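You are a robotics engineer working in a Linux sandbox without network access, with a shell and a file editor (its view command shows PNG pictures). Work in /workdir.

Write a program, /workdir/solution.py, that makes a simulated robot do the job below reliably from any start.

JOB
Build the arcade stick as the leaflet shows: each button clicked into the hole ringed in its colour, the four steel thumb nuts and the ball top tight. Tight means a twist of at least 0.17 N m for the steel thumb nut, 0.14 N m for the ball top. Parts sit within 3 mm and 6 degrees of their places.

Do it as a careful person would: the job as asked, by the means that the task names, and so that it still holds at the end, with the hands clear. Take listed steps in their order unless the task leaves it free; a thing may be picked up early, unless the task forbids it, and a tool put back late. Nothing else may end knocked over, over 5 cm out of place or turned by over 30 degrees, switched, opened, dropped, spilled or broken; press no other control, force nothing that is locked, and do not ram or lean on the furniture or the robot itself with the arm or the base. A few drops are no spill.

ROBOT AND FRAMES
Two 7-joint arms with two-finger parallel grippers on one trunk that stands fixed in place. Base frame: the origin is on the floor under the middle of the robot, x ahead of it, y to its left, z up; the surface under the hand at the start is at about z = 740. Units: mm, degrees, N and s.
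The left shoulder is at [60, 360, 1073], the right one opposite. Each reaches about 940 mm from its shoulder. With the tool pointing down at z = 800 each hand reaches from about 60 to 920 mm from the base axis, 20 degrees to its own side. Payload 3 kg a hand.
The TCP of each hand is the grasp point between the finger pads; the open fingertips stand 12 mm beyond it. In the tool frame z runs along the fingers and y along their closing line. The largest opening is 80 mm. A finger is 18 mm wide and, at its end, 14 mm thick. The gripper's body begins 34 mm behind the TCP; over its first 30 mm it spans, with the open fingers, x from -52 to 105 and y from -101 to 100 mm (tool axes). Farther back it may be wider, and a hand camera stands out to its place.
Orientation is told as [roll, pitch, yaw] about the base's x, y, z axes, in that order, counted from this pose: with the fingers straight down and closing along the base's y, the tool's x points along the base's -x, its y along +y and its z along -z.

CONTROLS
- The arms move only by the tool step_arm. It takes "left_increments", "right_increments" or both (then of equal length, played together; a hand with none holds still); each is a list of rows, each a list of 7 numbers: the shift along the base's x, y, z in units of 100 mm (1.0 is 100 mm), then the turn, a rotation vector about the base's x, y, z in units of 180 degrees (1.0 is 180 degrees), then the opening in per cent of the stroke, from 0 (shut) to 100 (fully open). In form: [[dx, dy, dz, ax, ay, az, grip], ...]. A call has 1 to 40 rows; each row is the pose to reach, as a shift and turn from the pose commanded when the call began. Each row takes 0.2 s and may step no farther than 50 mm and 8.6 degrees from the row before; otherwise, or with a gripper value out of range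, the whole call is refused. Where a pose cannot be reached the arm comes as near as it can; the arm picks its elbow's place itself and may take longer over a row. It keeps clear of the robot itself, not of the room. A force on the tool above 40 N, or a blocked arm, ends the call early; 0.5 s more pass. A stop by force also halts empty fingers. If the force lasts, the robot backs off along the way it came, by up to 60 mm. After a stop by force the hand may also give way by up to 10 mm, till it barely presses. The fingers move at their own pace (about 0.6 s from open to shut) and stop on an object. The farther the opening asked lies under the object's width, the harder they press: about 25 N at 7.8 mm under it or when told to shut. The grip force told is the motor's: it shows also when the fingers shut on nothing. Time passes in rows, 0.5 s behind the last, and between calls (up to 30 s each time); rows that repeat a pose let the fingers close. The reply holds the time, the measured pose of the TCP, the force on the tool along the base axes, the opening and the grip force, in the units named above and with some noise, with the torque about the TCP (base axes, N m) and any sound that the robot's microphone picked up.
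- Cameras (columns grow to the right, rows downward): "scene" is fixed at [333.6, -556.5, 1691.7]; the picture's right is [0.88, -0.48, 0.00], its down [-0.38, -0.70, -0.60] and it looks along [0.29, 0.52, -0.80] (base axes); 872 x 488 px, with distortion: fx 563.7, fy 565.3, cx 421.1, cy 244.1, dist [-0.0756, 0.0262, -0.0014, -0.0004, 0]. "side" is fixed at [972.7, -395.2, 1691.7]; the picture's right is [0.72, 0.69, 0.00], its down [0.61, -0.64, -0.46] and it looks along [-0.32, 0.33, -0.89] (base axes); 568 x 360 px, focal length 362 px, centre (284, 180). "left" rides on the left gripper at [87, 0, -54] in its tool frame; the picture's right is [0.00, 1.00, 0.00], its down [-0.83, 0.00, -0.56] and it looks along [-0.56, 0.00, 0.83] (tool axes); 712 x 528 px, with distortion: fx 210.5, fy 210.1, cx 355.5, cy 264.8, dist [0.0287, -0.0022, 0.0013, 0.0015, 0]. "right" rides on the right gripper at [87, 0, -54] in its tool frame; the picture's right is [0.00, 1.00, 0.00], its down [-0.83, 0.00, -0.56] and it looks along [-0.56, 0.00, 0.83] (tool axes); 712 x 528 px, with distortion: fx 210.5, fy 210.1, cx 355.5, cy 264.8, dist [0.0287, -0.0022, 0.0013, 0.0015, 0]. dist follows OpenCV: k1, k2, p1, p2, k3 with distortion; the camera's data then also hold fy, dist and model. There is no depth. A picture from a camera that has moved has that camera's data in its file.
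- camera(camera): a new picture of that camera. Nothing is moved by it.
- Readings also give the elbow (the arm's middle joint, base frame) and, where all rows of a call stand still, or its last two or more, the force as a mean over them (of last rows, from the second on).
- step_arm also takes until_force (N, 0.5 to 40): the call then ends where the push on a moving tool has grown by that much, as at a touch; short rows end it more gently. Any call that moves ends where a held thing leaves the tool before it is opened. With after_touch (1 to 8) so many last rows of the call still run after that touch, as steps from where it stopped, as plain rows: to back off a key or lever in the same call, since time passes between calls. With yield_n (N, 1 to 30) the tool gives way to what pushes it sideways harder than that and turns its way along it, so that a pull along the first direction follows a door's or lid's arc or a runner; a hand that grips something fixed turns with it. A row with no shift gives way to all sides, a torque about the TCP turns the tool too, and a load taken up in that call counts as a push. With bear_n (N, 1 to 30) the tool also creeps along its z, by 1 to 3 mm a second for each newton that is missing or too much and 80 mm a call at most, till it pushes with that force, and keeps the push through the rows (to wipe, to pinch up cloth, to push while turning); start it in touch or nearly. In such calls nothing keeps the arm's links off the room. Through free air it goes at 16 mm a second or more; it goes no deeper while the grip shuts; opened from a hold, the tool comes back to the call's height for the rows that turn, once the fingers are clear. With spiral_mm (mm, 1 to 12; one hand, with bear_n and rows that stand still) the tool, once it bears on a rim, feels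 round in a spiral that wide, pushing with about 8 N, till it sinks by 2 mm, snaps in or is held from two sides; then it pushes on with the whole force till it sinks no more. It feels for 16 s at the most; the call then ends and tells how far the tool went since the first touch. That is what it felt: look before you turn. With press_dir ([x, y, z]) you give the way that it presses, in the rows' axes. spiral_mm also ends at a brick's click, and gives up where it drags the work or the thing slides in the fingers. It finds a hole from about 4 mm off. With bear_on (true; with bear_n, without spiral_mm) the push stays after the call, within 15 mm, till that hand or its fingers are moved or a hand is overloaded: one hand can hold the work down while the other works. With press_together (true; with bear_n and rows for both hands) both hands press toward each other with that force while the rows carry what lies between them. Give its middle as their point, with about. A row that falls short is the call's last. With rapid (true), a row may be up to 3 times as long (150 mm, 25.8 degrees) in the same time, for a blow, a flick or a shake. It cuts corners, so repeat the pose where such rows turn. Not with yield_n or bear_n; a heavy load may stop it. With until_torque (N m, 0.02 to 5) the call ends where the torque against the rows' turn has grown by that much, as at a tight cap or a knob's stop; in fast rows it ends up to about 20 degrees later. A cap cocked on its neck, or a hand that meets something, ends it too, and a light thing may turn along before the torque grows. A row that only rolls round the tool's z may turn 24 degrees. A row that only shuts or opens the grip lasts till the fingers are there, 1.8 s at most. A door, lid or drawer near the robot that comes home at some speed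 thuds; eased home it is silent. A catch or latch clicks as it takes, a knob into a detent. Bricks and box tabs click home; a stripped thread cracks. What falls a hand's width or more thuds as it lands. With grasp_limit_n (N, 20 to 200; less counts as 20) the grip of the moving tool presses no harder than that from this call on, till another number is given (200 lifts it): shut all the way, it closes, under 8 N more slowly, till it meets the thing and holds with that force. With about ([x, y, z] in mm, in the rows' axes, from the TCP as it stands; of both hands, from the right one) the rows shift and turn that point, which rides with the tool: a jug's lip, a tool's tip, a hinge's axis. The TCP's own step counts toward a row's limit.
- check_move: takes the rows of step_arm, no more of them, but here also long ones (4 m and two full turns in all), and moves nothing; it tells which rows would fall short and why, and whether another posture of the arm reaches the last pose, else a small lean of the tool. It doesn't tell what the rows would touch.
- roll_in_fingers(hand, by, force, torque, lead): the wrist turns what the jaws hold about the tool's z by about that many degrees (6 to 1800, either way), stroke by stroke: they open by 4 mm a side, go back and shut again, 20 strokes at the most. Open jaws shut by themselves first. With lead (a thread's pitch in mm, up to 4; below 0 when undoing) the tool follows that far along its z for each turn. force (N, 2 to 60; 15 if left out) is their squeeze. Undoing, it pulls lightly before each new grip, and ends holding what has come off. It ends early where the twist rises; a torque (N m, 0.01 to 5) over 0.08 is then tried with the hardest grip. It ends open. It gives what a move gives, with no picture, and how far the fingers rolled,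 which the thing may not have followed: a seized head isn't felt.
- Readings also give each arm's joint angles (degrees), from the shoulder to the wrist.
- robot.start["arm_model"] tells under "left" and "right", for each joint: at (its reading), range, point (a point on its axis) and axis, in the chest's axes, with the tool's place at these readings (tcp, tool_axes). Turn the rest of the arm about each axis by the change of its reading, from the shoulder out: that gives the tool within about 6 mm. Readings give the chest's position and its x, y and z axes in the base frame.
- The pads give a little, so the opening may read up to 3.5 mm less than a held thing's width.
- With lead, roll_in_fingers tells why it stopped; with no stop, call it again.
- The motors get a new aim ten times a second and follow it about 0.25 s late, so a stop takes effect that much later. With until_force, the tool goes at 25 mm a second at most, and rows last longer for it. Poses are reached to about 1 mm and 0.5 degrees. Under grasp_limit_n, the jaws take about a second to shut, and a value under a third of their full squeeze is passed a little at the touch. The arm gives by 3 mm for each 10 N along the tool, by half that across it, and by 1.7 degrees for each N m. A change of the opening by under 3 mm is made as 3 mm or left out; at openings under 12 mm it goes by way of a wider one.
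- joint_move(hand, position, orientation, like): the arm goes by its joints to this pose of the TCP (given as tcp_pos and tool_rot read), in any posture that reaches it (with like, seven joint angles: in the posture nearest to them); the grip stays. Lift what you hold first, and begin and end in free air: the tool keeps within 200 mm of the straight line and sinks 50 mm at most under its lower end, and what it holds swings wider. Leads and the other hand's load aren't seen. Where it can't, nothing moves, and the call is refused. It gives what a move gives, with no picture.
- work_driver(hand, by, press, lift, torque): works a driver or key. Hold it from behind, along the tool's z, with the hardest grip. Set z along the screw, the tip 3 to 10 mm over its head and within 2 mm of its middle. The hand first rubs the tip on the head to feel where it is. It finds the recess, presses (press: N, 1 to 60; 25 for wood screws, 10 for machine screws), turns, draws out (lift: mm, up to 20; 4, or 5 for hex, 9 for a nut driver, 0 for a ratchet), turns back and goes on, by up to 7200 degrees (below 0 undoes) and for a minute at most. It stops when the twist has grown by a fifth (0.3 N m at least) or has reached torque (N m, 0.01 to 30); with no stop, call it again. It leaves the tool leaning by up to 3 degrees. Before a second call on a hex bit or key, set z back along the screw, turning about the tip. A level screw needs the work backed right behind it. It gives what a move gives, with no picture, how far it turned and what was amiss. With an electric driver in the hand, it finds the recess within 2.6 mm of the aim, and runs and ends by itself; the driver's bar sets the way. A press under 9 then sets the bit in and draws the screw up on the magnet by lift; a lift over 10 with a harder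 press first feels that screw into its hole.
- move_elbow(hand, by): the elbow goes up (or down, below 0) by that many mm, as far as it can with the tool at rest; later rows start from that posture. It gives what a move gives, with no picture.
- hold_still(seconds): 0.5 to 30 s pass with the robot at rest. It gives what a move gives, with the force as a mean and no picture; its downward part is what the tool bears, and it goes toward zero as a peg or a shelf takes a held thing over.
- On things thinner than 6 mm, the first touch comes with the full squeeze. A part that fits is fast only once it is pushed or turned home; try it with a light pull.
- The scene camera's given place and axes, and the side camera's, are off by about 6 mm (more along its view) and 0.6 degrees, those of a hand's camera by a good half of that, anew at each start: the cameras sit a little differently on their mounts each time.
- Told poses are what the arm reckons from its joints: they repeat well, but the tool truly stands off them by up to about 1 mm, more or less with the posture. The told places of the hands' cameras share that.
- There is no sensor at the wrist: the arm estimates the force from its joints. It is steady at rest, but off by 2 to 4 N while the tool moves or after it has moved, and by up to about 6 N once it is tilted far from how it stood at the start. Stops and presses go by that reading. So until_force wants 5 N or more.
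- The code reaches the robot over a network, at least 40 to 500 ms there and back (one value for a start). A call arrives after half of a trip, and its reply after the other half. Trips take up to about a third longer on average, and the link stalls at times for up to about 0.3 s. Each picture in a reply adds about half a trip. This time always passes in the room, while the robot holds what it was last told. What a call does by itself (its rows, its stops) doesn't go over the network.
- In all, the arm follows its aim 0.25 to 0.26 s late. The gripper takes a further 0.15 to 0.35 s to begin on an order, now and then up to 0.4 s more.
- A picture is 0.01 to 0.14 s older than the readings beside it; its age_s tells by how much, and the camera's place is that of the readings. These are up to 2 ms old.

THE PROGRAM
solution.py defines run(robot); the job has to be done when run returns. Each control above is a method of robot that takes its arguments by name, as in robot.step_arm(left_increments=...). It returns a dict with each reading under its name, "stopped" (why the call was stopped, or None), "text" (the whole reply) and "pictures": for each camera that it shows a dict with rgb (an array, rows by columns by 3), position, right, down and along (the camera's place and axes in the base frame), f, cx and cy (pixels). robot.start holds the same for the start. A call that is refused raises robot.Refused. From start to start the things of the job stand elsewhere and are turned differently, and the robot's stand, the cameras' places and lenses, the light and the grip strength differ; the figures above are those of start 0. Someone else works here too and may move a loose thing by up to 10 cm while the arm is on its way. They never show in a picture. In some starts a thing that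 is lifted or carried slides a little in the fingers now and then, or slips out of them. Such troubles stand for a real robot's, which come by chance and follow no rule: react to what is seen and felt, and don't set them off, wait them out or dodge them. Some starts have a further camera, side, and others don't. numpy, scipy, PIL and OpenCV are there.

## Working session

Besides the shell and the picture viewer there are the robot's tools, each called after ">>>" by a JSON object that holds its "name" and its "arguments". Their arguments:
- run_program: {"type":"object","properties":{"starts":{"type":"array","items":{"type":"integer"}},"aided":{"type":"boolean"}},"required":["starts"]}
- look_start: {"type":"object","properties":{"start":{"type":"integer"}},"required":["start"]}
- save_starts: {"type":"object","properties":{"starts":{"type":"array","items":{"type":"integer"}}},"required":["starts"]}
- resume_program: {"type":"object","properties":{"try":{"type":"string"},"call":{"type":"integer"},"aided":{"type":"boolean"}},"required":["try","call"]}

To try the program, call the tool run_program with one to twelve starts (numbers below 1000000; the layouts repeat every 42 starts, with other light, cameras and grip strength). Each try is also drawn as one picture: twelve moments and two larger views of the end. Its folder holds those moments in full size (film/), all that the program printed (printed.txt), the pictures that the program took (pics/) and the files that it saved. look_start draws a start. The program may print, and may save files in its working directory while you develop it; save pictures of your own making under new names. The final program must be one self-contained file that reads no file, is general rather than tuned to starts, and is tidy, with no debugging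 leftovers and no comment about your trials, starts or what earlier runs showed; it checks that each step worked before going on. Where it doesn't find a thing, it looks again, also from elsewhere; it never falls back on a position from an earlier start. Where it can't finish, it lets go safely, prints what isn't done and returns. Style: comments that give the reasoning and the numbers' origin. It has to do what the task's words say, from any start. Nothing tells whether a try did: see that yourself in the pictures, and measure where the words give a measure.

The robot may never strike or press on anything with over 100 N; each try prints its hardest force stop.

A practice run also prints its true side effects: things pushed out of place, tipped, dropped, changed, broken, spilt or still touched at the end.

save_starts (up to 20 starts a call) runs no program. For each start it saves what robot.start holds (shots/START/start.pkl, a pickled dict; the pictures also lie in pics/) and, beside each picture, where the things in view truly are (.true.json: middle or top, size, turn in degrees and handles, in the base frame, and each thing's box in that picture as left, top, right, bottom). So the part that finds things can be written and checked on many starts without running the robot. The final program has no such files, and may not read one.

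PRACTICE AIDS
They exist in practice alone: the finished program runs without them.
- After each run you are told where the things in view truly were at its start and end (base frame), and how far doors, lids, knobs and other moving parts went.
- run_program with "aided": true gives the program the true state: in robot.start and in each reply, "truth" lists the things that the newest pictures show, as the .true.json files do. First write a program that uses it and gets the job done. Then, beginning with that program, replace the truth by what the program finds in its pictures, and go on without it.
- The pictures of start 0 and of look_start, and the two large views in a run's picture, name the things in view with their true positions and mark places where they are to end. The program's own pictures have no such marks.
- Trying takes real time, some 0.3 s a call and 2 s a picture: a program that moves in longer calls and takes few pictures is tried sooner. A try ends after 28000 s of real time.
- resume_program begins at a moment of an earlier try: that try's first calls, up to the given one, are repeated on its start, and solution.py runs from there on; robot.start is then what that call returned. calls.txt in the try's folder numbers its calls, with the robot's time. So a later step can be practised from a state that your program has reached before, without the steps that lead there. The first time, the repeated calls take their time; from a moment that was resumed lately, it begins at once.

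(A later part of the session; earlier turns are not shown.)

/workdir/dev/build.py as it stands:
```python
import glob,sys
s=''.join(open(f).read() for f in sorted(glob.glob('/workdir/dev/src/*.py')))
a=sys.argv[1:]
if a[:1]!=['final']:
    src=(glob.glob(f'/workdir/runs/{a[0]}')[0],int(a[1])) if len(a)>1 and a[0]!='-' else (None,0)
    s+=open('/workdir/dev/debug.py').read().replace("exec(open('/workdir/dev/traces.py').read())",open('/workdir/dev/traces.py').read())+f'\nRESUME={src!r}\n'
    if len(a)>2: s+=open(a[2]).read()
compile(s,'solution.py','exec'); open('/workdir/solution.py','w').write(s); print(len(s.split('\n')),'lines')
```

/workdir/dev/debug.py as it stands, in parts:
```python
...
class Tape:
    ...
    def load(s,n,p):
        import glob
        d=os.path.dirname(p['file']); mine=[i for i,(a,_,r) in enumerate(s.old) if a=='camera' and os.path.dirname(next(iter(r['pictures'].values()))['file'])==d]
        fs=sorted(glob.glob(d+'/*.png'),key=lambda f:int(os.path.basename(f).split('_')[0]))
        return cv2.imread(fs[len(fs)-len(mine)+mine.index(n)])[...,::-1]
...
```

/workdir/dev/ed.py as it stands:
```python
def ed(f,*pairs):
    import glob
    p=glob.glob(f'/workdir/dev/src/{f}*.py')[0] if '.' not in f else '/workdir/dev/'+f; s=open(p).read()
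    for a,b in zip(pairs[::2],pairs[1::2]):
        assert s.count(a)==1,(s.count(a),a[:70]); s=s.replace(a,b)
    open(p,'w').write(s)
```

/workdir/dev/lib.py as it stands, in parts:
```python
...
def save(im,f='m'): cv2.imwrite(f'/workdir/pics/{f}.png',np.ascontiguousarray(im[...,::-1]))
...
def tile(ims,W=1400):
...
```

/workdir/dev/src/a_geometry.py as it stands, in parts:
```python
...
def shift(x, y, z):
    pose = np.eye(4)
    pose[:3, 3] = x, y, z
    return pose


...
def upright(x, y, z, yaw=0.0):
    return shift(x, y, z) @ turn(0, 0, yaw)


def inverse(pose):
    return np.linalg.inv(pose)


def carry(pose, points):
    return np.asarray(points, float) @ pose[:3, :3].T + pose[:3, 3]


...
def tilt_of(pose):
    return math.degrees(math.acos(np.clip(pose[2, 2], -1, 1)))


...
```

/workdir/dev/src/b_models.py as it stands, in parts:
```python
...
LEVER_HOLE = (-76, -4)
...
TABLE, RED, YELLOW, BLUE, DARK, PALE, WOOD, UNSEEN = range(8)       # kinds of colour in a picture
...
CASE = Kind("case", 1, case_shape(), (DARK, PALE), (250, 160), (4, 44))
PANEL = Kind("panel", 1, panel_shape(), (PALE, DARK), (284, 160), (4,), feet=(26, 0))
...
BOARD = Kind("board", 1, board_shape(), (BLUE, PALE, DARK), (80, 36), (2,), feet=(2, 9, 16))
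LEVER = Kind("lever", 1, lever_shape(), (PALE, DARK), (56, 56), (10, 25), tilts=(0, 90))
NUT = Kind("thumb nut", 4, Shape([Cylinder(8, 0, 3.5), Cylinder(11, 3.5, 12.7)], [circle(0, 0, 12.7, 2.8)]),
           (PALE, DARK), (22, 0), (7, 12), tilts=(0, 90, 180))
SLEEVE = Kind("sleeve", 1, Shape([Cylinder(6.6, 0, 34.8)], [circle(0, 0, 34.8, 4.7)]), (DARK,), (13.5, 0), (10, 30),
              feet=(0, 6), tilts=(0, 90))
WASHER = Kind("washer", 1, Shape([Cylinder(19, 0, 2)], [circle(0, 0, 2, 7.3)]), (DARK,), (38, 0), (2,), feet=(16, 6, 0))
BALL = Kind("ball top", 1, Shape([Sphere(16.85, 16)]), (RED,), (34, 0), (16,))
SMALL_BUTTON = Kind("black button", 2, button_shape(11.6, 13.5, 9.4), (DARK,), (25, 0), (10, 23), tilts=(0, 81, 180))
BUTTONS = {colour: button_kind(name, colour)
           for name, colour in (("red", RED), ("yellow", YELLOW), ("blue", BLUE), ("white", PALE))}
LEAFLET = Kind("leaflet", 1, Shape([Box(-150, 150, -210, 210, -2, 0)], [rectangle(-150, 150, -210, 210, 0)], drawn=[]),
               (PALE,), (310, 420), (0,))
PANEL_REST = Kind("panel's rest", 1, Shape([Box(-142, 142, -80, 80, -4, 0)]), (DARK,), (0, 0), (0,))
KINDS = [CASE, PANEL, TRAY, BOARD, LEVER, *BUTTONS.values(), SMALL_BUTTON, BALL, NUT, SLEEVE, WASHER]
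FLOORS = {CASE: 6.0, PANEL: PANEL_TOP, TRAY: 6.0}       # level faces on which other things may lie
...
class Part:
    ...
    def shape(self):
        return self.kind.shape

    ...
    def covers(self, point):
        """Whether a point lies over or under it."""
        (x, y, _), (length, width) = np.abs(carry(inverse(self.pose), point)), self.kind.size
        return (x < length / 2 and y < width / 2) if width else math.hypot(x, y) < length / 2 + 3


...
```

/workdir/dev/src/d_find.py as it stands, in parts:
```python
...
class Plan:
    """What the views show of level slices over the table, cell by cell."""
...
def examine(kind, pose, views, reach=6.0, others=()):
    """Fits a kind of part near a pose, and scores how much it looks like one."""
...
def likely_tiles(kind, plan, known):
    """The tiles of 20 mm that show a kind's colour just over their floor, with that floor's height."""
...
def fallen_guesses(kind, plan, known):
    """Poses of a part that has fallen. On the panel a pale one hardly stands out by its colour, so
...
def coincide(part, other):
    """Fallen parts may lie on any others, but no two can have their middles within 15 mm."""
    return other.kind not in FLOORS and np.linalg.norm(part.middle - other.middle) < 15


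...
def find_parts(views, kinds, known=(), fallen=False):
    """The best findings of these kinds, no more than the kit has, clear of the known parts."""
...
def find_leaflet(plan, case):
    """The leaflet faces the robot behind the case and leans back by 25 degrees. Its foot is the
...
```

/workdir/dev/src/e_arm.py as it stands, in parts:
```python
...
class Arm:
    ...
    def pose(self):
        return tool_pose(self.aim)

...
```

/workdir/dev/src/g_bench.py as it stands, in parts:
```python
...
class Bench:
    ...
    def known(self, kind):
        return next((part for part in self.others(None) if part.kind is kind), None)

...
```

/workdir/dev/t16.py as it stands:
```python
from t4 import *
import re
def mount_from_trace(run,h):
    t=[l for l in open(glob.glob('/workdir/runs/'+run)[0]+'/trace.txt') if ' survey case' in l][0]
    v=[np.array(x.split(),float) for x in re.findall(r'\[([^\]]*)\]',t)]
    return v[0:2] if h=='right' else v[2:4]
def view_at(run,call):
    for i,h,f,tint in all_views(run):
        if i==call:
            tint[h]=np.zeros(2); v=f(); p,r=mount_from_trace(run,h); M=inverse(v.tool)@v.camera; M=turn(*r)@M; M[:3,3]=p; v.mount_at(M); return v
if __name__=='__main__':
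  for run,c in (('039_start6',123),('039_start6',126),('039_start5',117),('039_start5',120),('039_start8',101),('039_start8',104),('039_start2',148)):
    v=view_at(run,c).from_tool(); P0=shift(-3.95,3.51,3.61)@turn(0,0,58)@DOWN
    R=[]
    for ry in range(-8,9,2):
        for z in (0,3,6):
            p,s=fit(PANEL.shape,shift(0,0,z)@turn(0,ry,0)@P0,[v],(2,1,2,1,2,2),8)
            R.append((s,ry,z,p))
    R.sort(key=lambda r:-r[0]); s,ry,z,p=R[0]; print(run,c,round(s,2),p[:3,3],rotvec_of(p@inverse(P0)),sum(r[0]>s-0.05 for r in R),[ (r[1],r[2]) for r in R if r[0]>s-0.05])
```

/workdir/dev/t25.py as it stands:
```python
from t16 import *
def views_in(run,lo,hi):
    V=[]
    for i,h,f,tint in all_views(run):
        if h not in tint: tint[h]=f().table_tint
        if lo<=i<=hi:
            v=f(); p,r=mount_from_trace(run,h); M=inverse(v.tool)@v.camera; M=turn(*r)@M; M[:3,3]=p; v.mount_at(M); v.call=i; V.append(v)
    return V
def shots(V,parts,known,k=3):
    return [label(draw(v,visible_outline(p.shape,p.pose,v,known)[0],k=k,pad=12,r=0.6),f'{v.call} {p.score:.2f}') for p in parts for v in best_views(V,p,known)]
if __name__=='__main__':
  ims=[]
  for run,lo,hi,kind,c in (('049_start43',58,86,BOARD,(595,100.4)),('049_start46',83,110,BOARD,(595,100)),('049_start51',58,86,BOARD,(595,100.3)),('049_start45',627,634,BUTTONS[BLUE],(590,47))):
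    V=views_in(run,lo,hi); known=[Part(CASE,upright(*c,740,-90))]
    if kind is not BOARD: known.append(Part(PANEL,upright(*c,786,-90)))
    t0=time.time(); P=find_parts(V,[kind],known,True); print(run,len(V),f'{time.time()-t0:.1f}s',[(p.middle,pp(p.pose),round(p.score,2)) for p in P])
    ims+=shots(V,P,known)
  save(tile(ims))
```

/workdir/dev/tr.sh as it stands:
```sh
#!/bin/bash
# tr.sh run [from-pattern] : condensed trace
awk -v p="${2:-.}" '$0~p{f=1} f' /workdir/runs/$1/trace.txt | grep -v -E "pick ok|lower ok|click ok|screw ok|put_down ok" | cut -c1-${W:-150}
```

```bash
cd /workdir/dev; cat > t28.py <<'E'
from t25 import *
V=views_in('049_start44',340,395); c=(591.4,98.5); known=[Part(CASE,upright(*c,740,-89.7)),Part(PANEL,upright(*c,786,-89.7))]
known.append(Part(LEVER,known[0].pose@shift(*LEVER_HOLE,6)))
print([(v.call,v.eye.round()) for v in V]); plan=Plan(V)
ims=[]
for K in (NUT,BUTTONS[PALE],SMALL_BUTTON,SLEEVE,WASHER,BUTTONS[RED],BALL):
  t0=time.time(); G=fallen_guesses(K,plan,known); t1=time.time(); P=sorted([examine(K,g,V,5,known) for g in G],key=lambda p:-p.score); Q=[]
  for p in P:
    if not any(coincide(p,q) for q in Q): Q.append(p)
  print(K.name,f'{t1-t0:.1f}s {time.time()-t1:.1f}s',len(list(likely_tiles(K,plan,known))))
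  for p in Q[:7]: print('  ',carry(inverse(known[0].pose),p.middle).round(),round(tilt_of(p.pose)),round(p.score,2))
  if K is NUT: ims+=shots(V,Q[:6],known,3)
save(tile(ims))
E
python3 t28.py
```

```text
[(340, array([660., -17., 914.])), (344, array([ 398., -142.,  904.])), (346, array([ 375., -226.,  845.])), (351, array([ 375., -225.,  831.])), (354, array([597., 118., 904.])), (356, array([553.,  43., 901.])), (366, array([585., 100., 914.])), (370, array([386., 132., 904.])), (372, array([409.,  47., 846.])), (377, array([410.,  48., 831.])), (380, array([562., 118., 892.])), (382, array([478.,  96., 902.])), (392, array([562., 120., 914.]))]
thumb nut 23.4s 3.7s 247
   [131. 233.  10.] 152 0.63
   [ 81. 236.   6.] 149 0.45
   [170. 230.  11.] 71 0.39
   [154. 227.  12.] 81 0.35
   [ 79. 252.  12.] 81 0.26
   [115. 247.  18.] 75 0.14
white button 18.9s 5.0s 134
   [-27. 240.  13.] 72 0.26
   [-112.  230.   15.] 159 0.24
   [144. 238.  13.] 166 0.23
   [-110.  246.   10.] 100 0.21
   [165. 244.   9.] 174 0.2
   [-95. 240.  12.] 69 0.18
   [ 35. 238.  14.] 87 0.18
black button 14.8s 3.5s 121
   [340.  45.  17.] 0 0.52
   [ 90. 252.  12.] 88 0.39
   [ 95. 266.   6.] 79 0.37
   [106. 251.  15.] 79 0.33
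   [355.  42.  13.] 81 0.27
   [108. 138.  15.] 74 0.25
   [-45. 253.  18.] 81 0.22
sleeve 7.9s 3.4s 121
   [113. 137.   9.] 80 0.41
   [105. 252.  11.] 97 0.36
   [117. 261.   7.] 89 0.35
   [332.  44.  17.] 0 0.23
   [-114.  -51.   54.] 89 0.23
   [345.  40.   7.] 90 0.21
washer 1.8s 3.5s 119
   [110. 138.  17.] 0 0.55
   [371.  38.   1.] 0 0.22
   [-95. -63.  48.] 13 0.2
   [107. 147.   5.] 10 0.19
   [107. -71.  54.] 7 0.14
   [-213. -379.   -1.] 19 0.1
   [-175. -375.    3.] 17 0.09
red button 2.2s 4.5s 18
   [ 241. -191.   17.] 0 0.77
   [223.  92.  17.] 0 0.75
   [203. 165.  16.] 68 0.54
   [191. 155.  22.] 90 0.26
ball top 0.3s 1.3s 18
   [202. 164.  16.] 0 0.97
   [223.  93.  17.] 0 0.53
   [ 242. -191.   17.] 0 0.51
   [207.  92.  17.] 0 0.18
```

```bash
cd /workdir/dev; python3 - <<'E'
from ed import ed
ed('d','''    """Fallen parts may lie on any others, but no two can have their middles within 15 mm."""
    return other.kind not in FLOORS and np.linalg.norm(part.middle - other.middle) < 15
''','''    """Fallen parts may lie on any others, but no two can have their middles within 15 mm, and
    what is seen on the leaflet is only a picture."""
    if other.kind is LEAFLET:
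        return other.covers(part.middle)
    return other.kind not in (*FLOORS, PANEL_REST) and np.linalg.norm(part.middle - other.middle) < 15
''')
E
cat t13.py | head -30
```

```text
from t_feas import *
JOBS=pickle.load(open('/tmp/jobs.pkl','rb'))
def real(run):
    J=layout(int(run.split('start')[1])%42); K={k.name:k for k in KINDS+[LEAFLET]}; P=[Part(K[n],T) for n,T in JOBS[run][0]]; J.bare=JOBS[run][1]
    J.built=P[:1]; J.fixtures=[p for p in P if p.kind in (LEAFLET,TRAY)]; J.loose=[p for p in P[2:] if p.kind is not TRAY]; return J
def show(g,P): 
    g=dataclasses.replace(g,target=g.part.pose if g.target is None else g.target)
    return f'{g.cost:.1f}/w{g.width:.0f}/t{tilt_of(g.tool@DOWN):.0f}r{np.degrees(np.arcsin(g.tool[2,1])):.0f}/s{g.arm.stretch(g.tool):.0f}/j{g.arm.twist(g.tool):.0f}/room{room(g.tool,g.opening,P.obstacles):.0f}/flaw{pinch(carry(g.part.pose,g.part.shape.cloud),g.tool)[2]:.1f} {g.hold[:3,3].round()} way {P.has_way(g)}'
if __name__=='__main__':
  for run in sys.argv[1:]:
    J=real(run) if 'start' in run else layout(int(run)); p=next(p for p in J.loose if p.kind is BOARD); P=Planner(J.arms,p,J.others(p),[]); G=sorted(P.pinches(),key=lambda g:g.cost)
    print(run,len(G),sum(g.cost<BARRED for g in G)); 
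    for g in G[:1]+G[30:31]: print('   ',show(g,P))
```

```bash
cd /workdir/dev; cat > t28.py <<'E'
from t25 import *
def survey_parts(run,hi=56):
    V=views_in(run,14,hi); P=find_parts(V,KINDS); return P+[find_leaflet(Plan(V),P[0])]
if __name__=='__main__':
  try: S=[Part({k.name:k for k in KINDS+[LEAFLET]}[n],T) for n,T in pickle.load(open('/tmp/s44.pkl','rb'))]
  except Exception: S=survey_parts('049_start44',50); pickle.dump([(p.kind.name,p.pose) for p in S],open('/tmp/s44.pkl','wb'))
  print([p.kind.name for p in S])
  V=views_in('049_start44',340,395); c=(591.4,98.5); known=[Part(CASE,upright(*c,740,-89.7)),Part(PANEL,upright(*c,786,-89.7))]
  known.append(Part(LEVER,known[0].pose@shift(*LEVER_HOLE,6))); scr=list(known)
  known+=[p for p in S if p.kind not in (CASE,PANEL,LEVER,NUT,BOARD)]
  plan=Plan(V); ims=[]
  for K in (NUT,BUTTONS[PALE],SMALL_BUTTON,SLEEVE,WASHER,BUTTONS[RED],BALL):
    t0=time.time(); G=fallen_guesses(K,plan,known); t1=time.time(); P=sorted([examine(K,g,V,5,scr) for g in G],key=lambda p:-p.score); Q=[]
    for p in P:
      if not any(coincide(p,q) for q in Q+known): Q.append(p)
    print(K.name,f'{t1-t0:.1f}s {time.time()-t1:.1f}s',len(list(likely_tiles(K,plan,known))))
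    for p in Q[:6]: print('  ',carry(inverse(known[0].pose),p.middle).round(),round(tilt_of(p.pose)),round(p.score,2))
    if K is NUT: ims+=shots(V,Q[:6],scr,3)
  save(tile(ims))
E
python3 t28.py
```

```text
['case', 'panel', 'board', 'ball top', 'black button', 'thumb nut', 'thumb nut', 'red button', 'washer', 'red button', 'sleeve', 'blue button', 'yellow button', 'yellow button', 'lever', 'black button', 'white button', 'leaflet']
thumb nut 28.3s 4.1s 247
   [112.  68.  56.] 0 0.52
   [112. -66.  57.] 0 0.52
   [-113.  -66.   57.] 0 0.49
   [-74.  -5.  52.] 147 0.47
white button 21.4s 3.4s 134
   [112.  62.  61.] 180 0.22
   [134.  59.  65.] 81 0.16
   [-46.  -7.  56.] 78 0.16
   [125.  35.  65.] 81 0.15
   [-51. -20.  62.] 75 0.15
   [-55.  12.  63.] 83 0.15
black button 16.2s 3.3s 121
   [18. 18. 59.] 170 0.28
   [355.  42.  13.] 81 0.27
   [-201. -363.   16.] 96 0.17
   [-181. -361.   16.] 65 0.14
   [43. 12. 63.] 84 0.12
   [-145. -365.   12.] 77 0.1
sleeve 9.0s 3.0s 121
   [349.  50.   7.] 90 0.31
   [103. 151.   7.] 93 0.3
   [-114.  -51.   54.] 89 0.23
   [-208. -377.    8.] 111 0.22
   [ 205. -366.    4.] 88 0.19
   [  13. -365.    5.] 90 0.17
washer 2.0s 3.8s 119
   [371.  38.   1.] 0 0.22
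   [-95. -63.  48.] 13 0.2
   [107. 148.   3.] 4 0.19
   [107. -71.  54.] 7 0.14
   [-213. -379.   -1.] 19 0.1
   [-175. -375.    3.] 17 0.09
red button 2.4s 5.1s 18
   [191. 156.  21.] 86 0.32
ball top 0.3s 0.2s 18
```

```bash
cd /workdir/dev; python3 - <<'E'
from ed import ed
ed('d','''    """Fallen parts may lie on any others, but no two can have their middles within 15 mm, and
    what is seen on the leaflet is only a picture."""
    if other.kind is LEAFLET:
        return other.covers(part.middle)
    return other.kind not in (*FLOORS, PANEL_REST) and np.linalg.norm(part.middle - other.middle) < 15
''','''    """Fallen parts may lie on any others but not in them, and what is seen on the leaflet is only a picture."""
    if other.kind is LEAFLET:
        return other.covers(part.middle)
    if other.kind in (*FLOORS, PANEL_REST):
        return False
    nearest = np.linalg.norm(carry(other.pose, other.shape.cloud) - part.middle, axis=1).min()
    return nearest < 4 or np.linalg.norm(part.middle - other.middle) < 15
''')
E
python3 build.py
```

```text
2007 lines
```

>>> {"name": "run_program", "arguments": {"starts": [53,56,57,58]}}

```text
start 53: the program ran to its end; ended at 868 s after 407 calls; force stops 7, the hardest at 56 N; side effects: none; picture: runs/053_start53/film.png
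truly, at the start (base frame, mm): lever unit middle [763.0, 154.0, 780.0], turned -83.0 degrees; encoder board middle [745.0, 0.0, 761.0], turned -90.0 degrees; shaft sleeve middle [701.0, 4.0, 757.0], turned 135.0 degrees; dust washer middle [745.0, -111.0, 757.0], turned -90.0 degrees; control panel middle [689.0, 301.0, 768.0], turned -8.0 degrees; steel thumb nut middle [447.0, -221.0, 746.0], turned -69.0 degrees; steel thumb nut middle [723.0, -178.0, 746.0], turned 56.0 degrees; steel thumb nut middle [409.0, -355.0, 746.0], turned 27.0 degrees; steel thumb nut middle [668.0, -271.0, 746.0], turned -8.0 degrees; red arcade button middle [864.0, -309.0, 755.0], turned -110.0 degrees; yellow arcade button middle [648.0, -179.0, 755.0], turned 27.0 degrees; blue arcade button middle [658.0, -378.0, 755.0], turned 33.0 degrees; white arcade button middle [802.0, -281.0, 755.0], turned 81.0 degrees; blue arcade button middle [738.0, -356.0, 755.0], turned 133.0 degrees; white arcade button middle [571.0, -172.0, 755.0], turned -60.0 degrees; red arcade button middle [490.0, -394.0, 755.0], turned -72.0 degrees
truly, at the end (base frame, mm): lever unit middle [540.0, 81.0, 786.0], turned -135.0 degrees; encoder board middle [454.0, -4.0, 760.0], turned -135.0 degrees; shaft sleeve middle [701.0, 4.0, 757.0], turned 135.0 degrees; dust washer middle [745.0, -111.0, 757.0], turned -90.0 degrees; control panel middle [489.0, 24.0, 788.0], turned -135.0 degrees; steel thumb nut middle [520.0, 151.0, 796.0], turned 46.0 degrees; steel thumb nut middle [723.0, -178.0, 746.0], turned 56.0 degrees; steel thumb nut middle [616.0, 57.0, 796.0], turned 178.0 degrees; steel thumb nut middle [363.0, -8.0, 802.0], turned 62.0 degrees; red arcade button middle [864.0, -309.0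, 755.0], turned -110.0 degrees; yellow arcade button middle [648.0, -179.0, 755.0], turned 27.0 degrees; blue arcade button middle [658.0, -378.0, 755.0], turned 33.0 degrees; white arcade button middle [802.0, -281.0, 755.0], turned 81.0 degrees; blue arcade button middle [738.0, -356.0, 755.0], turned 133.0 degrees; white arcade button middle [571.0, -172.0, 755.0], turned -60.0 degrees; red arcade button middle [490.0, -394.0, 755.0], turned -72.0 degrees
thumb nut: the thumb nut does not find its stud
thumb nut: the thumb nut does not find its stud
thumb nut: the right arm was stopped on its way: stopped in row 3 (right hand): the force on the tool passed its limit at 56 N (the readings are from after the stop); the commanded pose is now the measured one
thumb nut: the right arm was stopped on its way: stopped in row 4 (right hand): the force on the tool passed its limit at 56 N (the readings are from after the stop); the commanded pose is now the measured one
thumb nut: the right arm was stopped on its way: stopped in row 4 (right hand): the force on the tool passed its limit at 56 N (the readings are from after the stop); the commanded pose is now the measured one
thumb nut: the right arm was stopped on its way: stopped in row 4 (right hand): the force on the tool passed its limit at 47 N (the readings are from after the stop); the commanded pose is now the measured one
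thumb nut: the right arm was stopped on its way: stopped in row 4 (right hand): the force on the tool passed its limit at 47 N (the readings are from after the stop); the commanded pose is now the measured one
Stopped: the thumb nut could not be set in.
While withdrawing: the right arm was stopped on its way: stopped in row 4 (right hand): the force on the tool passed its limit at 53 N (the readings are from after the stop); the commanded pose is now the measured one
While withdrawing: the right arm was stopped on its way: stopped in row 6 (right hand): the force on the tool passed its limit at 40 N (the readings are from after the stop); the commanded pose is now the measured one
Not done, still to be set in: 2 x red button, 2 x yellow button, 2 x blue button, 2 x white button, 2 x black button, 1 x ball top, 2 x thumb nut, 1 x sleeve, 1 x washer.
calls 408 real 748 cpu 83

start 56: the program ran to its end; ended at 1439 s after 653 calls; force stops 1, the hardest at 40 N; side effects: none; picture: runs/053_start56/film.png
truly, at the start (base frame, mm): lever unit middle [745.0, 135.0, 780.0], turned -93.0 degrees; encoder board middle [740.0, 4.0, 761.0], turned -85.0 degrees; shaft sleeve middle [685.0, -246.0, 757.0], turned 49.0 degrees; dust washer middle [751.0, -106.0, 757.0], turned -85.0 degrees; control panel middle [531.0, 271.0, 768.0], turned 14.0 degrees; steel thumb nut middle [766.0, -224.0, 746.0], turned -104.0 degrees; steel thumb nut middle [573.0, -406.0, 746.0], turned 32.0 degrees; steel thumb nut middle [548.0, -245.0, 746.0], turned -37.0 degrees; steel thumb nut middle [725.0, -214.0, 746.0], turned -84.0 degrees; red arcade button middle [390.0, -357.0, 755.0], turned -21.0 degrees; yellow arcade button middle [504.0, -192.0,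 755.0], turned -83.0 degrees; blue arcade button middle [374.0, -143.0, 755.0], turned 116.0 degrees; white arcade button middle [449.0, -11.0, 755.0], turned 142.0 degrees; blue arcade button middle [302.0, -193.0, 755.0], turned 112.0 degrees; white arcade button middle [585.0, -175.0, 755.0], turned 110.0 degrees; red arcade button middle [661.0, -354.0, 755.0], turned 1.0 degrees
truly, at the end (base frame, mm): lever unit middle [588.0, 76.0, 786.0], turned -89.0 degrees; encoder board middle [589.0, -45.0, 760.0], turned -89.0 degrees; shaft sleeve middle [685.0, -246.0, 757.0], turned 49.0 degrees; dust washer middle [751.0, -106.0, 757.0], turned -85.0 degrees; control panel middle [593.0, 1.0, 788.0], turned -89.0 degrees; steel thumb nut middle [658.0, 113.0, 802.0], turned 146.0 degrees; steel thumb nut middle [364.0, 51.0, 746.0], turned 106.0 degrees; steel thumb nut middle [524.0, 111.0, 796.0], turned 97.0 degrees; steel thumb nut middle [725.0, -214.0, 746.0], turned -84.0 degrees; red arcade button middle [390.0, -357.0, 755.0], turned -21.0 degrees; yellow arcade button middle [504.0, -192.0, 755.0], turned -83.0 degrees; blue arcade button middle [374.0, -143.0, 755.0], turned 116.0 degrees; white arcade button middle [449.0, -11.0, 755.0], turned 142.0 degrees; blue arcade button middle [302.0, -193.0, 755.0], turned 112.0 degrees; white arcade button middle [585.0, -175.0, 755.0], turned 110.0 degrees; red arcade button middle [661.0, -354.0, 755.0], turned 1.0 degrees
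thumb nut: the thumb nut does not find its stud
thumb nut: the thumb nut does not find its stud
thumb nut: the left arm was stopped on its way: stopped in row 3 (left hand): the force on the tool passed its limit at 40 N (the readings are from after the stop); the commanded pose is now the measured one
thumb nut: the robot refused: row 1 steps farther than a row can; nothing moved
thumb nut: the thumb nut does not find its stud
thumb nut: the thumb nut does not find its stud
thumb nut: the thumb nut does not find its stud
Stopped: the thumb nut could not be set in.
Not done, still to be set in: 2 x red button, 2 x yellow button, 2 x blue button, 2 x white button, 2 x black button, 1 x ball top, 3 x thumb nut, 1 x sleeve, 1 x washer.
calls 653 real 1521 cpu 569

start 57: the program ran to its end; ended at 1335 s after 575 calls; force stops 2, the hardest at 40 N; side effects: none; picture: runs/053_start57/film.png
truly, at the start (base frame, mm): lever unit middle [748.0, 117.0, 780.0], turned -78.0 degrees; encoder board middle [723.0, -12.0, 757.0], turned -85.0 degrees; shaft sleeve middle [697.0, -89.0, 757.0], turned 173.0 degrees; dust washer middle [757.0, -135.0, 757.0], turned -86.0 degrees; control panel middle [614.0, 308.0, 768.0], turned -18.0 degrees; steel thumb nut middle [437.0, -75.0, 746.0], turned 142.0 degrees; steel thumb nut middle [678.0, -275.0, 746.0], turned 104.0 degrees; steel thumb nut middle [619.0, -287.0, 746.0], turned -107.0 degrees; steel thumb nut middle [660.0, -413.0, 746.0], turned -135.0 degrees; red arcade button middle [565.0, -195.0, 755.0], turned 80.0 degrees; yellow arcade button middle [654.0, -355.0, 755.0], turned 95.0 degrees; blue arcade button middle [730.0, -419.0, 755.0], turned -118.0 degrees; white arcade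 button middle [738.0, -242.0, 755.0], turned 56.0 degrees; blue arcade button middle [653.0, -207.0, 755.0], turned 51.0 degrees; white arcade button middle [416.0, 5.0, 755.0], turned 147.0 degrees; red arcade button middle [546.0, -258.0, 755.0], turned -31.0 degrees
truly, at the end (base frame, mm): lever unit middle [593.0, 73.0, 786.0], turned -91.0 degrees; encoder board middle [590.0, -47.0, 760.0], turned -91.0 degrees; shaft sleeve middle [697.0, -89.0, 757.0], turned 173.0 degrees; dust washer middle [757.0, -135.0, 757.0], turned -86.0 degrees; control panel middle [596.0, -2.0, 788.0], turned -91.0 degrees; steel thumb nut middle [366.0, 140.0, 746.0], turned 55.0 degrees; steel thumb nut middle [664.0, 108.0, 796.0], turned -84.0 degrees; steel thumb nut middle [530.0, 111.0, 796.0], turned 104.0 degrees; steel thumb nut middle [526.0, -113.0, 796.0], turned -46.0 degrees; red arcade button middle [565.0, -195.0, 755.0], turned 80.0 degrees; yellow arcade button middle [654.0, -355.0, 755.0], turned 95.0 degrees; blue arcade button middle [730.0, -419.0, 755.0], turned -118.0 degrees; white arcade button middle [738.0, -242.0, 755.0], turned 56.0 degrees; blue arcade button middle [653.0, -207.0, 755.0], turned 51.0 degrees; white arcade button middle [416.0, 5.0, 755.0], turned 147.0 degrees; red arcade button middle [546.0, -258.0, 755.0], turned -31.0 degrees
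thumb nut: the left arm was stopped on its way: stopped in row 4 (left hand): the force on the tool passed its limit at 40 N (the readings are from after the stop); the commanded pose is now the measured one
thumb nut: the right arm was stopped on its way: stopped in row 5 (right hand): the force on the tool passed its limit at 40 N (the readings are from after the stop); the commanded pose is now the measured one
thumb nut: the thumb nut does not find its stud
thumb nut: the thumb nut has slipped out of the fingers
thumb nut: the thumb nut does not find its stud
Stopped: there is no way to grasp the thumb nut.
Not done, still to be set in: 2 x red button, 2 x yellow button, 2 x blue button, 2 x white button, 2 x black button, 1 x ball top, 1 x thumb nut, 1 x sleeve, 1 x washer.
calls 576 real 1411 cpu 440

start 58: the program ran to its end; ended at 1000 s after 437 calls; force stops 2, the hardest at 40 N; side effects: none; picture: runs/053_start58/film.png
truly, at the start (base frame, mm): lever unit middle [749.0, 87.0, 780.0], turned 92.0 degrees; encoder board middle [745.0, -31.0, 757.0], turned -167.0 degrees; shaft sleeve middle [491.0, -272.0, 757.0], turned 50.0 degrees; dust washer middle [760.0, -180.0, 757.0], turned -88.0 degrees; control panel middle [600.0, 257.0, 768.0], turned 18.0 degrees; steel thumb nut middle [748.0, -351.0, 746.0], turned 129.0 degrees; steel thumb nut middle [572.0, -468.0, 746.0], turned -40.0 degrees; steel thumb nut middle [625.0, -448.0, 746.0], turned -6.0 degrees; steel thumb nut middle [907.0, -353.0, 746.0], turned 138.0 degrees; red arcade button middle [812.0, -430.0, 755.0], turned -45.0 degrees; yellow arcade button middle [671.0, -358.0, 755.0], turned 106.0 degrees; blue arcade button middle [654.0, -295.0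, 755.0], turned -11.0 degrees; white arcade button middle [372.0, -111.0, 755.0], turned 51.0 degrees; blue arcade button middle [341.0, -237.0, 755.0], turned -170.0 degrees; white arcade button middle [429.0, -211.0, 755.0], turned -119.0 degrees; red arcade button middle [438.0, -56.0, 755.0], turned 23.0 degrees
truly, at the end (base frame, mm): lever unit middle [588.0, 27.0, 786.0], turned 91.0 degrees; encoder board middle [573.0, -92.0, 760.0], turned -90.0 degrees; shaft sleeve middle [491.0, -272.0, 757.0], turned 50.0 degrees; dust washer middle [760.0, -180.0, 757.0], turned -88.0 degrees; control panel middle [594.0, -49.0, 788.0], turned -89.0 degrees; steel thumb nut middle [748.0, -351.0, 746.0], turned 129.0 degrees; steel thumb nut middle [363.0, 59.0, 746.0], turned 24.0 degrees; steel thumb nut middle [515.0, 128.0, 746.0], turned 178.0 degrees; steel thumb nut middle [907.0, -353.0, 746.0], turned 138.0 degrees; red arcade button middle [812.0, -430.0, 755.0], turned -45.0 degrees; yellow arcade button middle [671.0, -358.0, 755.0], turned 106.0 degrees; blue arcade button middle [654.0, -295.0, 755.0], turned -11.0 degrees; white arcade button middle [372.0, -111.0, 755.0], turned 51.0 degrees; blue arcade button middle [341.0, -237.0, 755.0], turned -170.0 degrees; white arcade button middle [429.0, -211.0, 755.0], turned -119.0 degrees; red arcade button middle [438.0, -56.0, 755.0], turned 23.0 degrees
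thumb nut: the thumb nut has slipped out of the fingers
thumb nut: the right arm was stopped on its way: stopped in row 2 (right hand): the force on the tool passed its limit at 40 N (the readings are from after the stop); the commanded pose is now the measured one
thumb nut: the thumb nut does not find its stud
thumb nut: the thumb nut does not find its stud
thumb nut: the thumb nut has slipped out of the fingers
thumb nut: the right arm was stopped on its way: stopped in row 6 (right hand): the force on the tool passed its limit at 40 N (the readings are from after the stop); the commanded pose is now the measured one
Stopped: the thumb nut could not be set in.
Not done, still to be set in: 2 x red button, 2 x yellow button, 2 x blue button, 2 x white button, 2 x black button, 1 x ball top, 4 x thumb nut, 1 x sleeve, 1 x washer.
calls 438 real 1011 cpu 414
```

```bash
cd /workdir/dev; for s in 53 58; do echo == $s; W=170 ./tr.sh 053_start$s read_rings | grep -v -E "follow|take_stock|lift_elbow|locate" | head -50; done
```

```text
== 53
146 255s read_rings ['red', 'blu', 'yel', 'whi', 'blu', 'red', 'whi', 'yel']
147 255s best_grasp thumb nut mounting=True left cost 1.3 w21.3 at (445.8,-220.7,753.3) y-105.0 t0.0 to (527.2,111.4,803.3) y-74.6 t0.0
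155 269s touch left 0.1 (446.7,-221.6,753.3) y-105.2 t0.1 F[-0.7 -0.5  0.1]  
157 271s fit_held [-0.33 -0.08 13.47] [  -0.26   -0.07 -105.21] 0.81 w21.4 f24.9
160 279s check_held [-0.33 -0.07 13.36] [  -0.26   -0.07 -105.21] 0.74 w21.4
162 282s check_held [-0.33 -0.08 13.5 ] [  -0.26   -0.07 -105.21] 0.83 w21.4
171 296s start_thread [-0.49 -0.67  5.93] F[ 0.1 -2.   4.2] []
211 430s STOP roll_in_fingers the twist at the wrist rose to the torque asked for
211 430s feels_twist True ['fingers rolled: 2.0', 'strokes: 2']
214 434s seated thumb nut 0.65 [0.4  0.64 0.09] -0.0
214 434s mount ok
217 439s best_grasp thumb nut mounting=True right cost 2.1 w21.3 at (408.7,-354.8,752.9) y30.0 t0.0 to (660.3,112.3,803.6) y30.4 t0.0
224 452s touch left 0.1 (408.6,-354.4,753.0) y30.1 t0.1 F[-1.2 -0.4 -1. ]  
226 454s fit_held [-0.3  -0.02 13.37] [-0.03  0.02 30.16] 0.83 w21.4 f25.0
229 462s check_held [-0.3  -0.02 13.54] [-0.03  0.02 30.16] 0.81 w21.4
232 466s check_held [-0.3  -0.02 13.68] [-0.03  0.02 30.16] 0.71 w21.4
252 494s start_thread TROUBLE the thumb nut does not find its stud
252 494s mount TROUBLE the thumb nut does not find its stud
257 508s touch left 8.6 (362.3,-0.2,754.3) y90.0 t0.1 F[ 1.  -1.7 -0.8] stop 
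291 581s search done
291 581s recover done
292 581s best_grasp thumb nut mounting=True left cost 1.3 w21.3 at (362.3,0.1,753.2) y-90.2 t0.0 to (658.4,113.3,802.7) y-89.4 t0.0
299 624s touch left 0.1 (363.6,0.1,754.1) y-90.3 t0.2 F[ 0.1 -0.7 -0.3]  
301 626s fit_held [-0.1  -0.06 12.75] [   0.04    0.17 -150.2 ] 0.81 w21.3 f24.9
304 633s check_held [-0.1  -0.06 13.02] [   0.04    0.17 -150.2 ] 0.69 w21.3
307 638s check_held [-0.09 -0.07 13.03] [   0.04    0.17 -150.2 ] 0.56 w21.3
312 646s start_thread [-0.95 -0.36  6.29] F[-3.5  0.3  3.9] []
352 779s STOP roll_in_fingers the twist at the wrist rose to the torque asked for
352 779s feels_twist True ['fingers rolled: 1.0', 'strokes: 2']
355 783s seated thumb nut 0.72 [ 0.51 -0.   -0.08] -0.0
355 783s mount ok
358 789s best_grasp thumb nut mounting=True right cost 1.7 w21.3 at (668.0,-270.1,752.5) y45.0 t0.0 to (528.3,-112.1,803.2) y76.3 t0.0
364 801s touch left -0.0 (668.8,-269.9,752.7) y45.4 t0.2 F[-0.1 -1.4  0. ]  
366 803s fit_held [ 0.24  0.08 13.2 ] [ 0.01  0.28 45.41] 0.79 w21.4 f25.2
369 810s check_held [ 0.24  0.09 13.34] [ 0.01  0.28 45.41] 0.77 w21.4
372 815s check_held [ 0.23  0.09 13.31] [ 0.01  0.28 45.41] 0.83 w21.4
393 844s start_thread TROUBLE the thumb nut does not find its stud
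393 844s mount TROUBLE the thumb nut does not find its stud
396 851s STOP step_arm stopped in row 3 (right hand): the force on the tool passed its limit at 56 N (the readings are from after the stop); the commanded pose is now the
396 851s put_down TROUBLE the right arm was stopped on its way: stopped in row 3 (right hand): the force on the tool passed its limit at 56 N (the readings are from after
396 851s recover TROUBLE the right arm was stopped on its way: stopped in row 3 (right hand): the force on the tool passed its limit at 56 N (the readings are from after 
398 854s STOP step_arm stopped in row 4 (right hand): the force on the tool passed its limit at 56 N (the readings are from after the stop); the commanded pose is now the
398 854s put_down TROUBLE the right arm was stopped on its way: stopped in row 4 (right hand): the force on the tool passed its limit at 56 N (the readings are from after
398 854s recover TROUBLE the right arm was stopped on its way: stopped in row 4 (right hand): the force on the tool passed its limit at 56 N (the readings are from after 
400 857s STOP step_arm stopped in row 4 (right hand): the force on the tool passed its limit at 56 N (the readings are from after the stop); the commanded pose is now the
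400 857s put_down TROUBLE the right arm was stopped on its way: stopped in row 4 (right hand): the force on the tool passed its limit at 56 N (the readings are from after
400 857s recover TROUBLE the right arm was stopped on its way: stopped in row 4 (right hand): the force on the tool passed its limit at 56 N (the readings are from after 
402 860s STOP step_arm stopped in row 4 (right hand): the force on the tool passed its limit at 47 N (the readings are from after the stop); the commanded pose is now the
402 860s put_down TROUBLE the right arm was stopped on its way: stopped in row 4 (right hand): the force on the tool passed its limit at 47 N (the readings are from after
402 860s recover TROUBLE the right arm was stopped on its way: stopped in row 4 (right hand): the force on the tool passed its limit at 47 N (the readings are from after 
== 58
120 212s read_rings ['red', 'blu', 'yel', 'whi', 'blu', 'red', 'whi', 'yel']
123 219s best_grasp thumb nut mounting=True right cost 1.3 w21.3 at (625.2,-448.3,753.2) y30.0 t0.0 to (528.3,61.3,803.2) y105.0 t0.0
130 232s touch left 0.4 (626.1,-447.3,754.0) y30.2 t0.2 F[ 0.1  0.7 -0.5]  
132 234s fit_held [ 0.11 -0.01 13.71] [-0.21  0.18 30.14] 0.71 w21.3 f36.9
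134 238s STOP step_arm stopped in row 6 (right hand): the held thing left the tool; the commanded pose is now the measured one
134 238s mount TROUBLE the thumb nut has slipped out of the fingers
168 317s search done
168 317s recover done
170 351s best_grasp thumb nut mounting=True right cost 1.2 w21.3 at (596.0,-400.1,754.1) y60.0 t0.0 to (528.3,61.3,803.2) y105.0 t0.0
177 364s touch left 0.4 (596.8,-399.2,754.2) y60.1 t0.2 F[-0.5  0.7  0.1]  
179 366s fit_held [ 0.51 -0.02 13.8 ] [ 0.08 -0.12 60.03] 0.63 w21.1 f37.5
182 374s check_held [ 0.51 -0.03 13.95] [ 0.08 -0.12 60.03] 0.76 w21.1
185 379s check_held [ 0.5  -0.03 14.02] [ 0.08 -0.12 60.03] 0.77 w21.1
191 388s STOP step_arm stopped in row 2 (right hand): the force on the tool passed its limit at 40 N (the readings are from after the stop); the commanded pose is now the
191 388s start_thread TROUBLE the right arm was stopped on its way: stopped in row 2 (right hand): the force on the tool passed its limit at 40 N (the readings are from a
191 388s mount TROUBLE the right arm was stopped on its way: stopped in row 2 (right hand): the force on the tool passed its limit at 40 N (the readings are from after th
196 402s touch left 8.4 (366.5,59.9,754.4) y89.9 t0.2 F[ 0.5  0.5 -1.1] stop 
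229 483s search done
229 483s recover done
232 520s best_grasp thumb nut mounting=True left cost 1.4 w21.3 at (366.5,59.4,753.2) y-90.1 t0.0 to (528.0,61.1,803.3) y-75.2 t0.0
240 536s touch left -0.6 (366.1,57.4,752.7) y-90.6 t0.2 F[-0.8  0.4 -0.3]  
242 538s fit_held [ 0.53 -0.08 12.4 ] [  -0.1    -0.2  -120.47] 0.79 w21.1 f36.8
245 545s check_held [ 0.53 -0.08 12.39] [  -0.1    -0.2  -120.47] 0.79 w21.1
247 548s check_held [ 0.53 -0.08 12.41] [  -0.1    -0.2  -120.47] 0.85 w21.1
268 577s start_thread TROUBLE the thumb nut does not find its stud
268 577s mount TROUBLE the thumb nut does not find its stud
273 590s touch left 8.8 (364.1,59.6,753.2) y-91.0 t0.5 F[-0.6 -0.2  1.1] stop 
307 659s search done
307 659s recover done
308 659s best_grasp thumb nut mounting=True left cost 1.3 w21.3 at (363.9,60.2,753.2) y-90.5 t0.0 to (526.2,61.9,803.0) y-59.6 t0.0
314 700s touch left -0.1 (364.8,59.2,753.3) y-90.4 t0.1 F[-0.4  0.5  0.6]  
316 702s fit_held [ 0.31  0.01 12.77] [  -0.11    0.14 -119.85] 0.73 w20.9 f37.0
320 711s check_held [ 0.31  0.02 12.83] [  -0.11    0.14 -119.85] 0.83 w21.1
322 714s check_held [ 0.31  0.02 12.86] [  -0.11    0.14 -119.85] 0.83 w21.1
342 742s start_thread TROUBLE the thumb nut does not find its stud
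342 742s mount TROUBLE the thumb nut does not find its stud
347 755s touch left 9.1 (363.6,59.3,754.0) y-89.5 t0.4 F[-0.1  1.1  0.4] stop 
357 773s recover done
357 773s best_grasp thumb nut mounting=True none
358 773s best_grasp thumb nut mounting=False left cost 8.9 w21.2 at (518.7,-152.8,809.9) y-14.6 t38.5 to (359.3,173.2,757.3) y-120.2 t45.0
363 811s best_grasp thumb nut mounting=True left cost 1.4 w21.3 at (363.7,59.5,753.2) y-89.7 t0.0 to (525.2,62.3,803.2) y-74.4 t0.0
371 825s touch left 0.1 (363.7,59.7,753.5) y-89.8 t0.1 F[-0.4 -0.3  2.1]  
373 827s fit_held [-0.83 -0.02 13.28] [   0.     -0.2  -120.14] 0.78 w20.9 f37.1
375 833s STOP step_arm stopped in row 20 (left hand): the held thing left the tool; the commanded pose is now the measured one
375 833s mount TROUBLE the thumb nut has slipped out of the fingers
409 912s search done
409 912s recover done
411 946s best_grasp thumb nut mounting=True right cost 1.2 w21.3 at (571.4,-466.9,753.8) y45.0 t0.0 to (525.2,62.3,803.2) y105.6 t0.0
418 959s touch left 0.2 (571.6,-467.0,754.1) y45.1 t0.2 F[-0.2  0.1 -0.8]  
420 961s fit_held [-0.13 -0.01 13.54] [-0.02  0.19 45.03] 0.79 w21.3 f37.2
```

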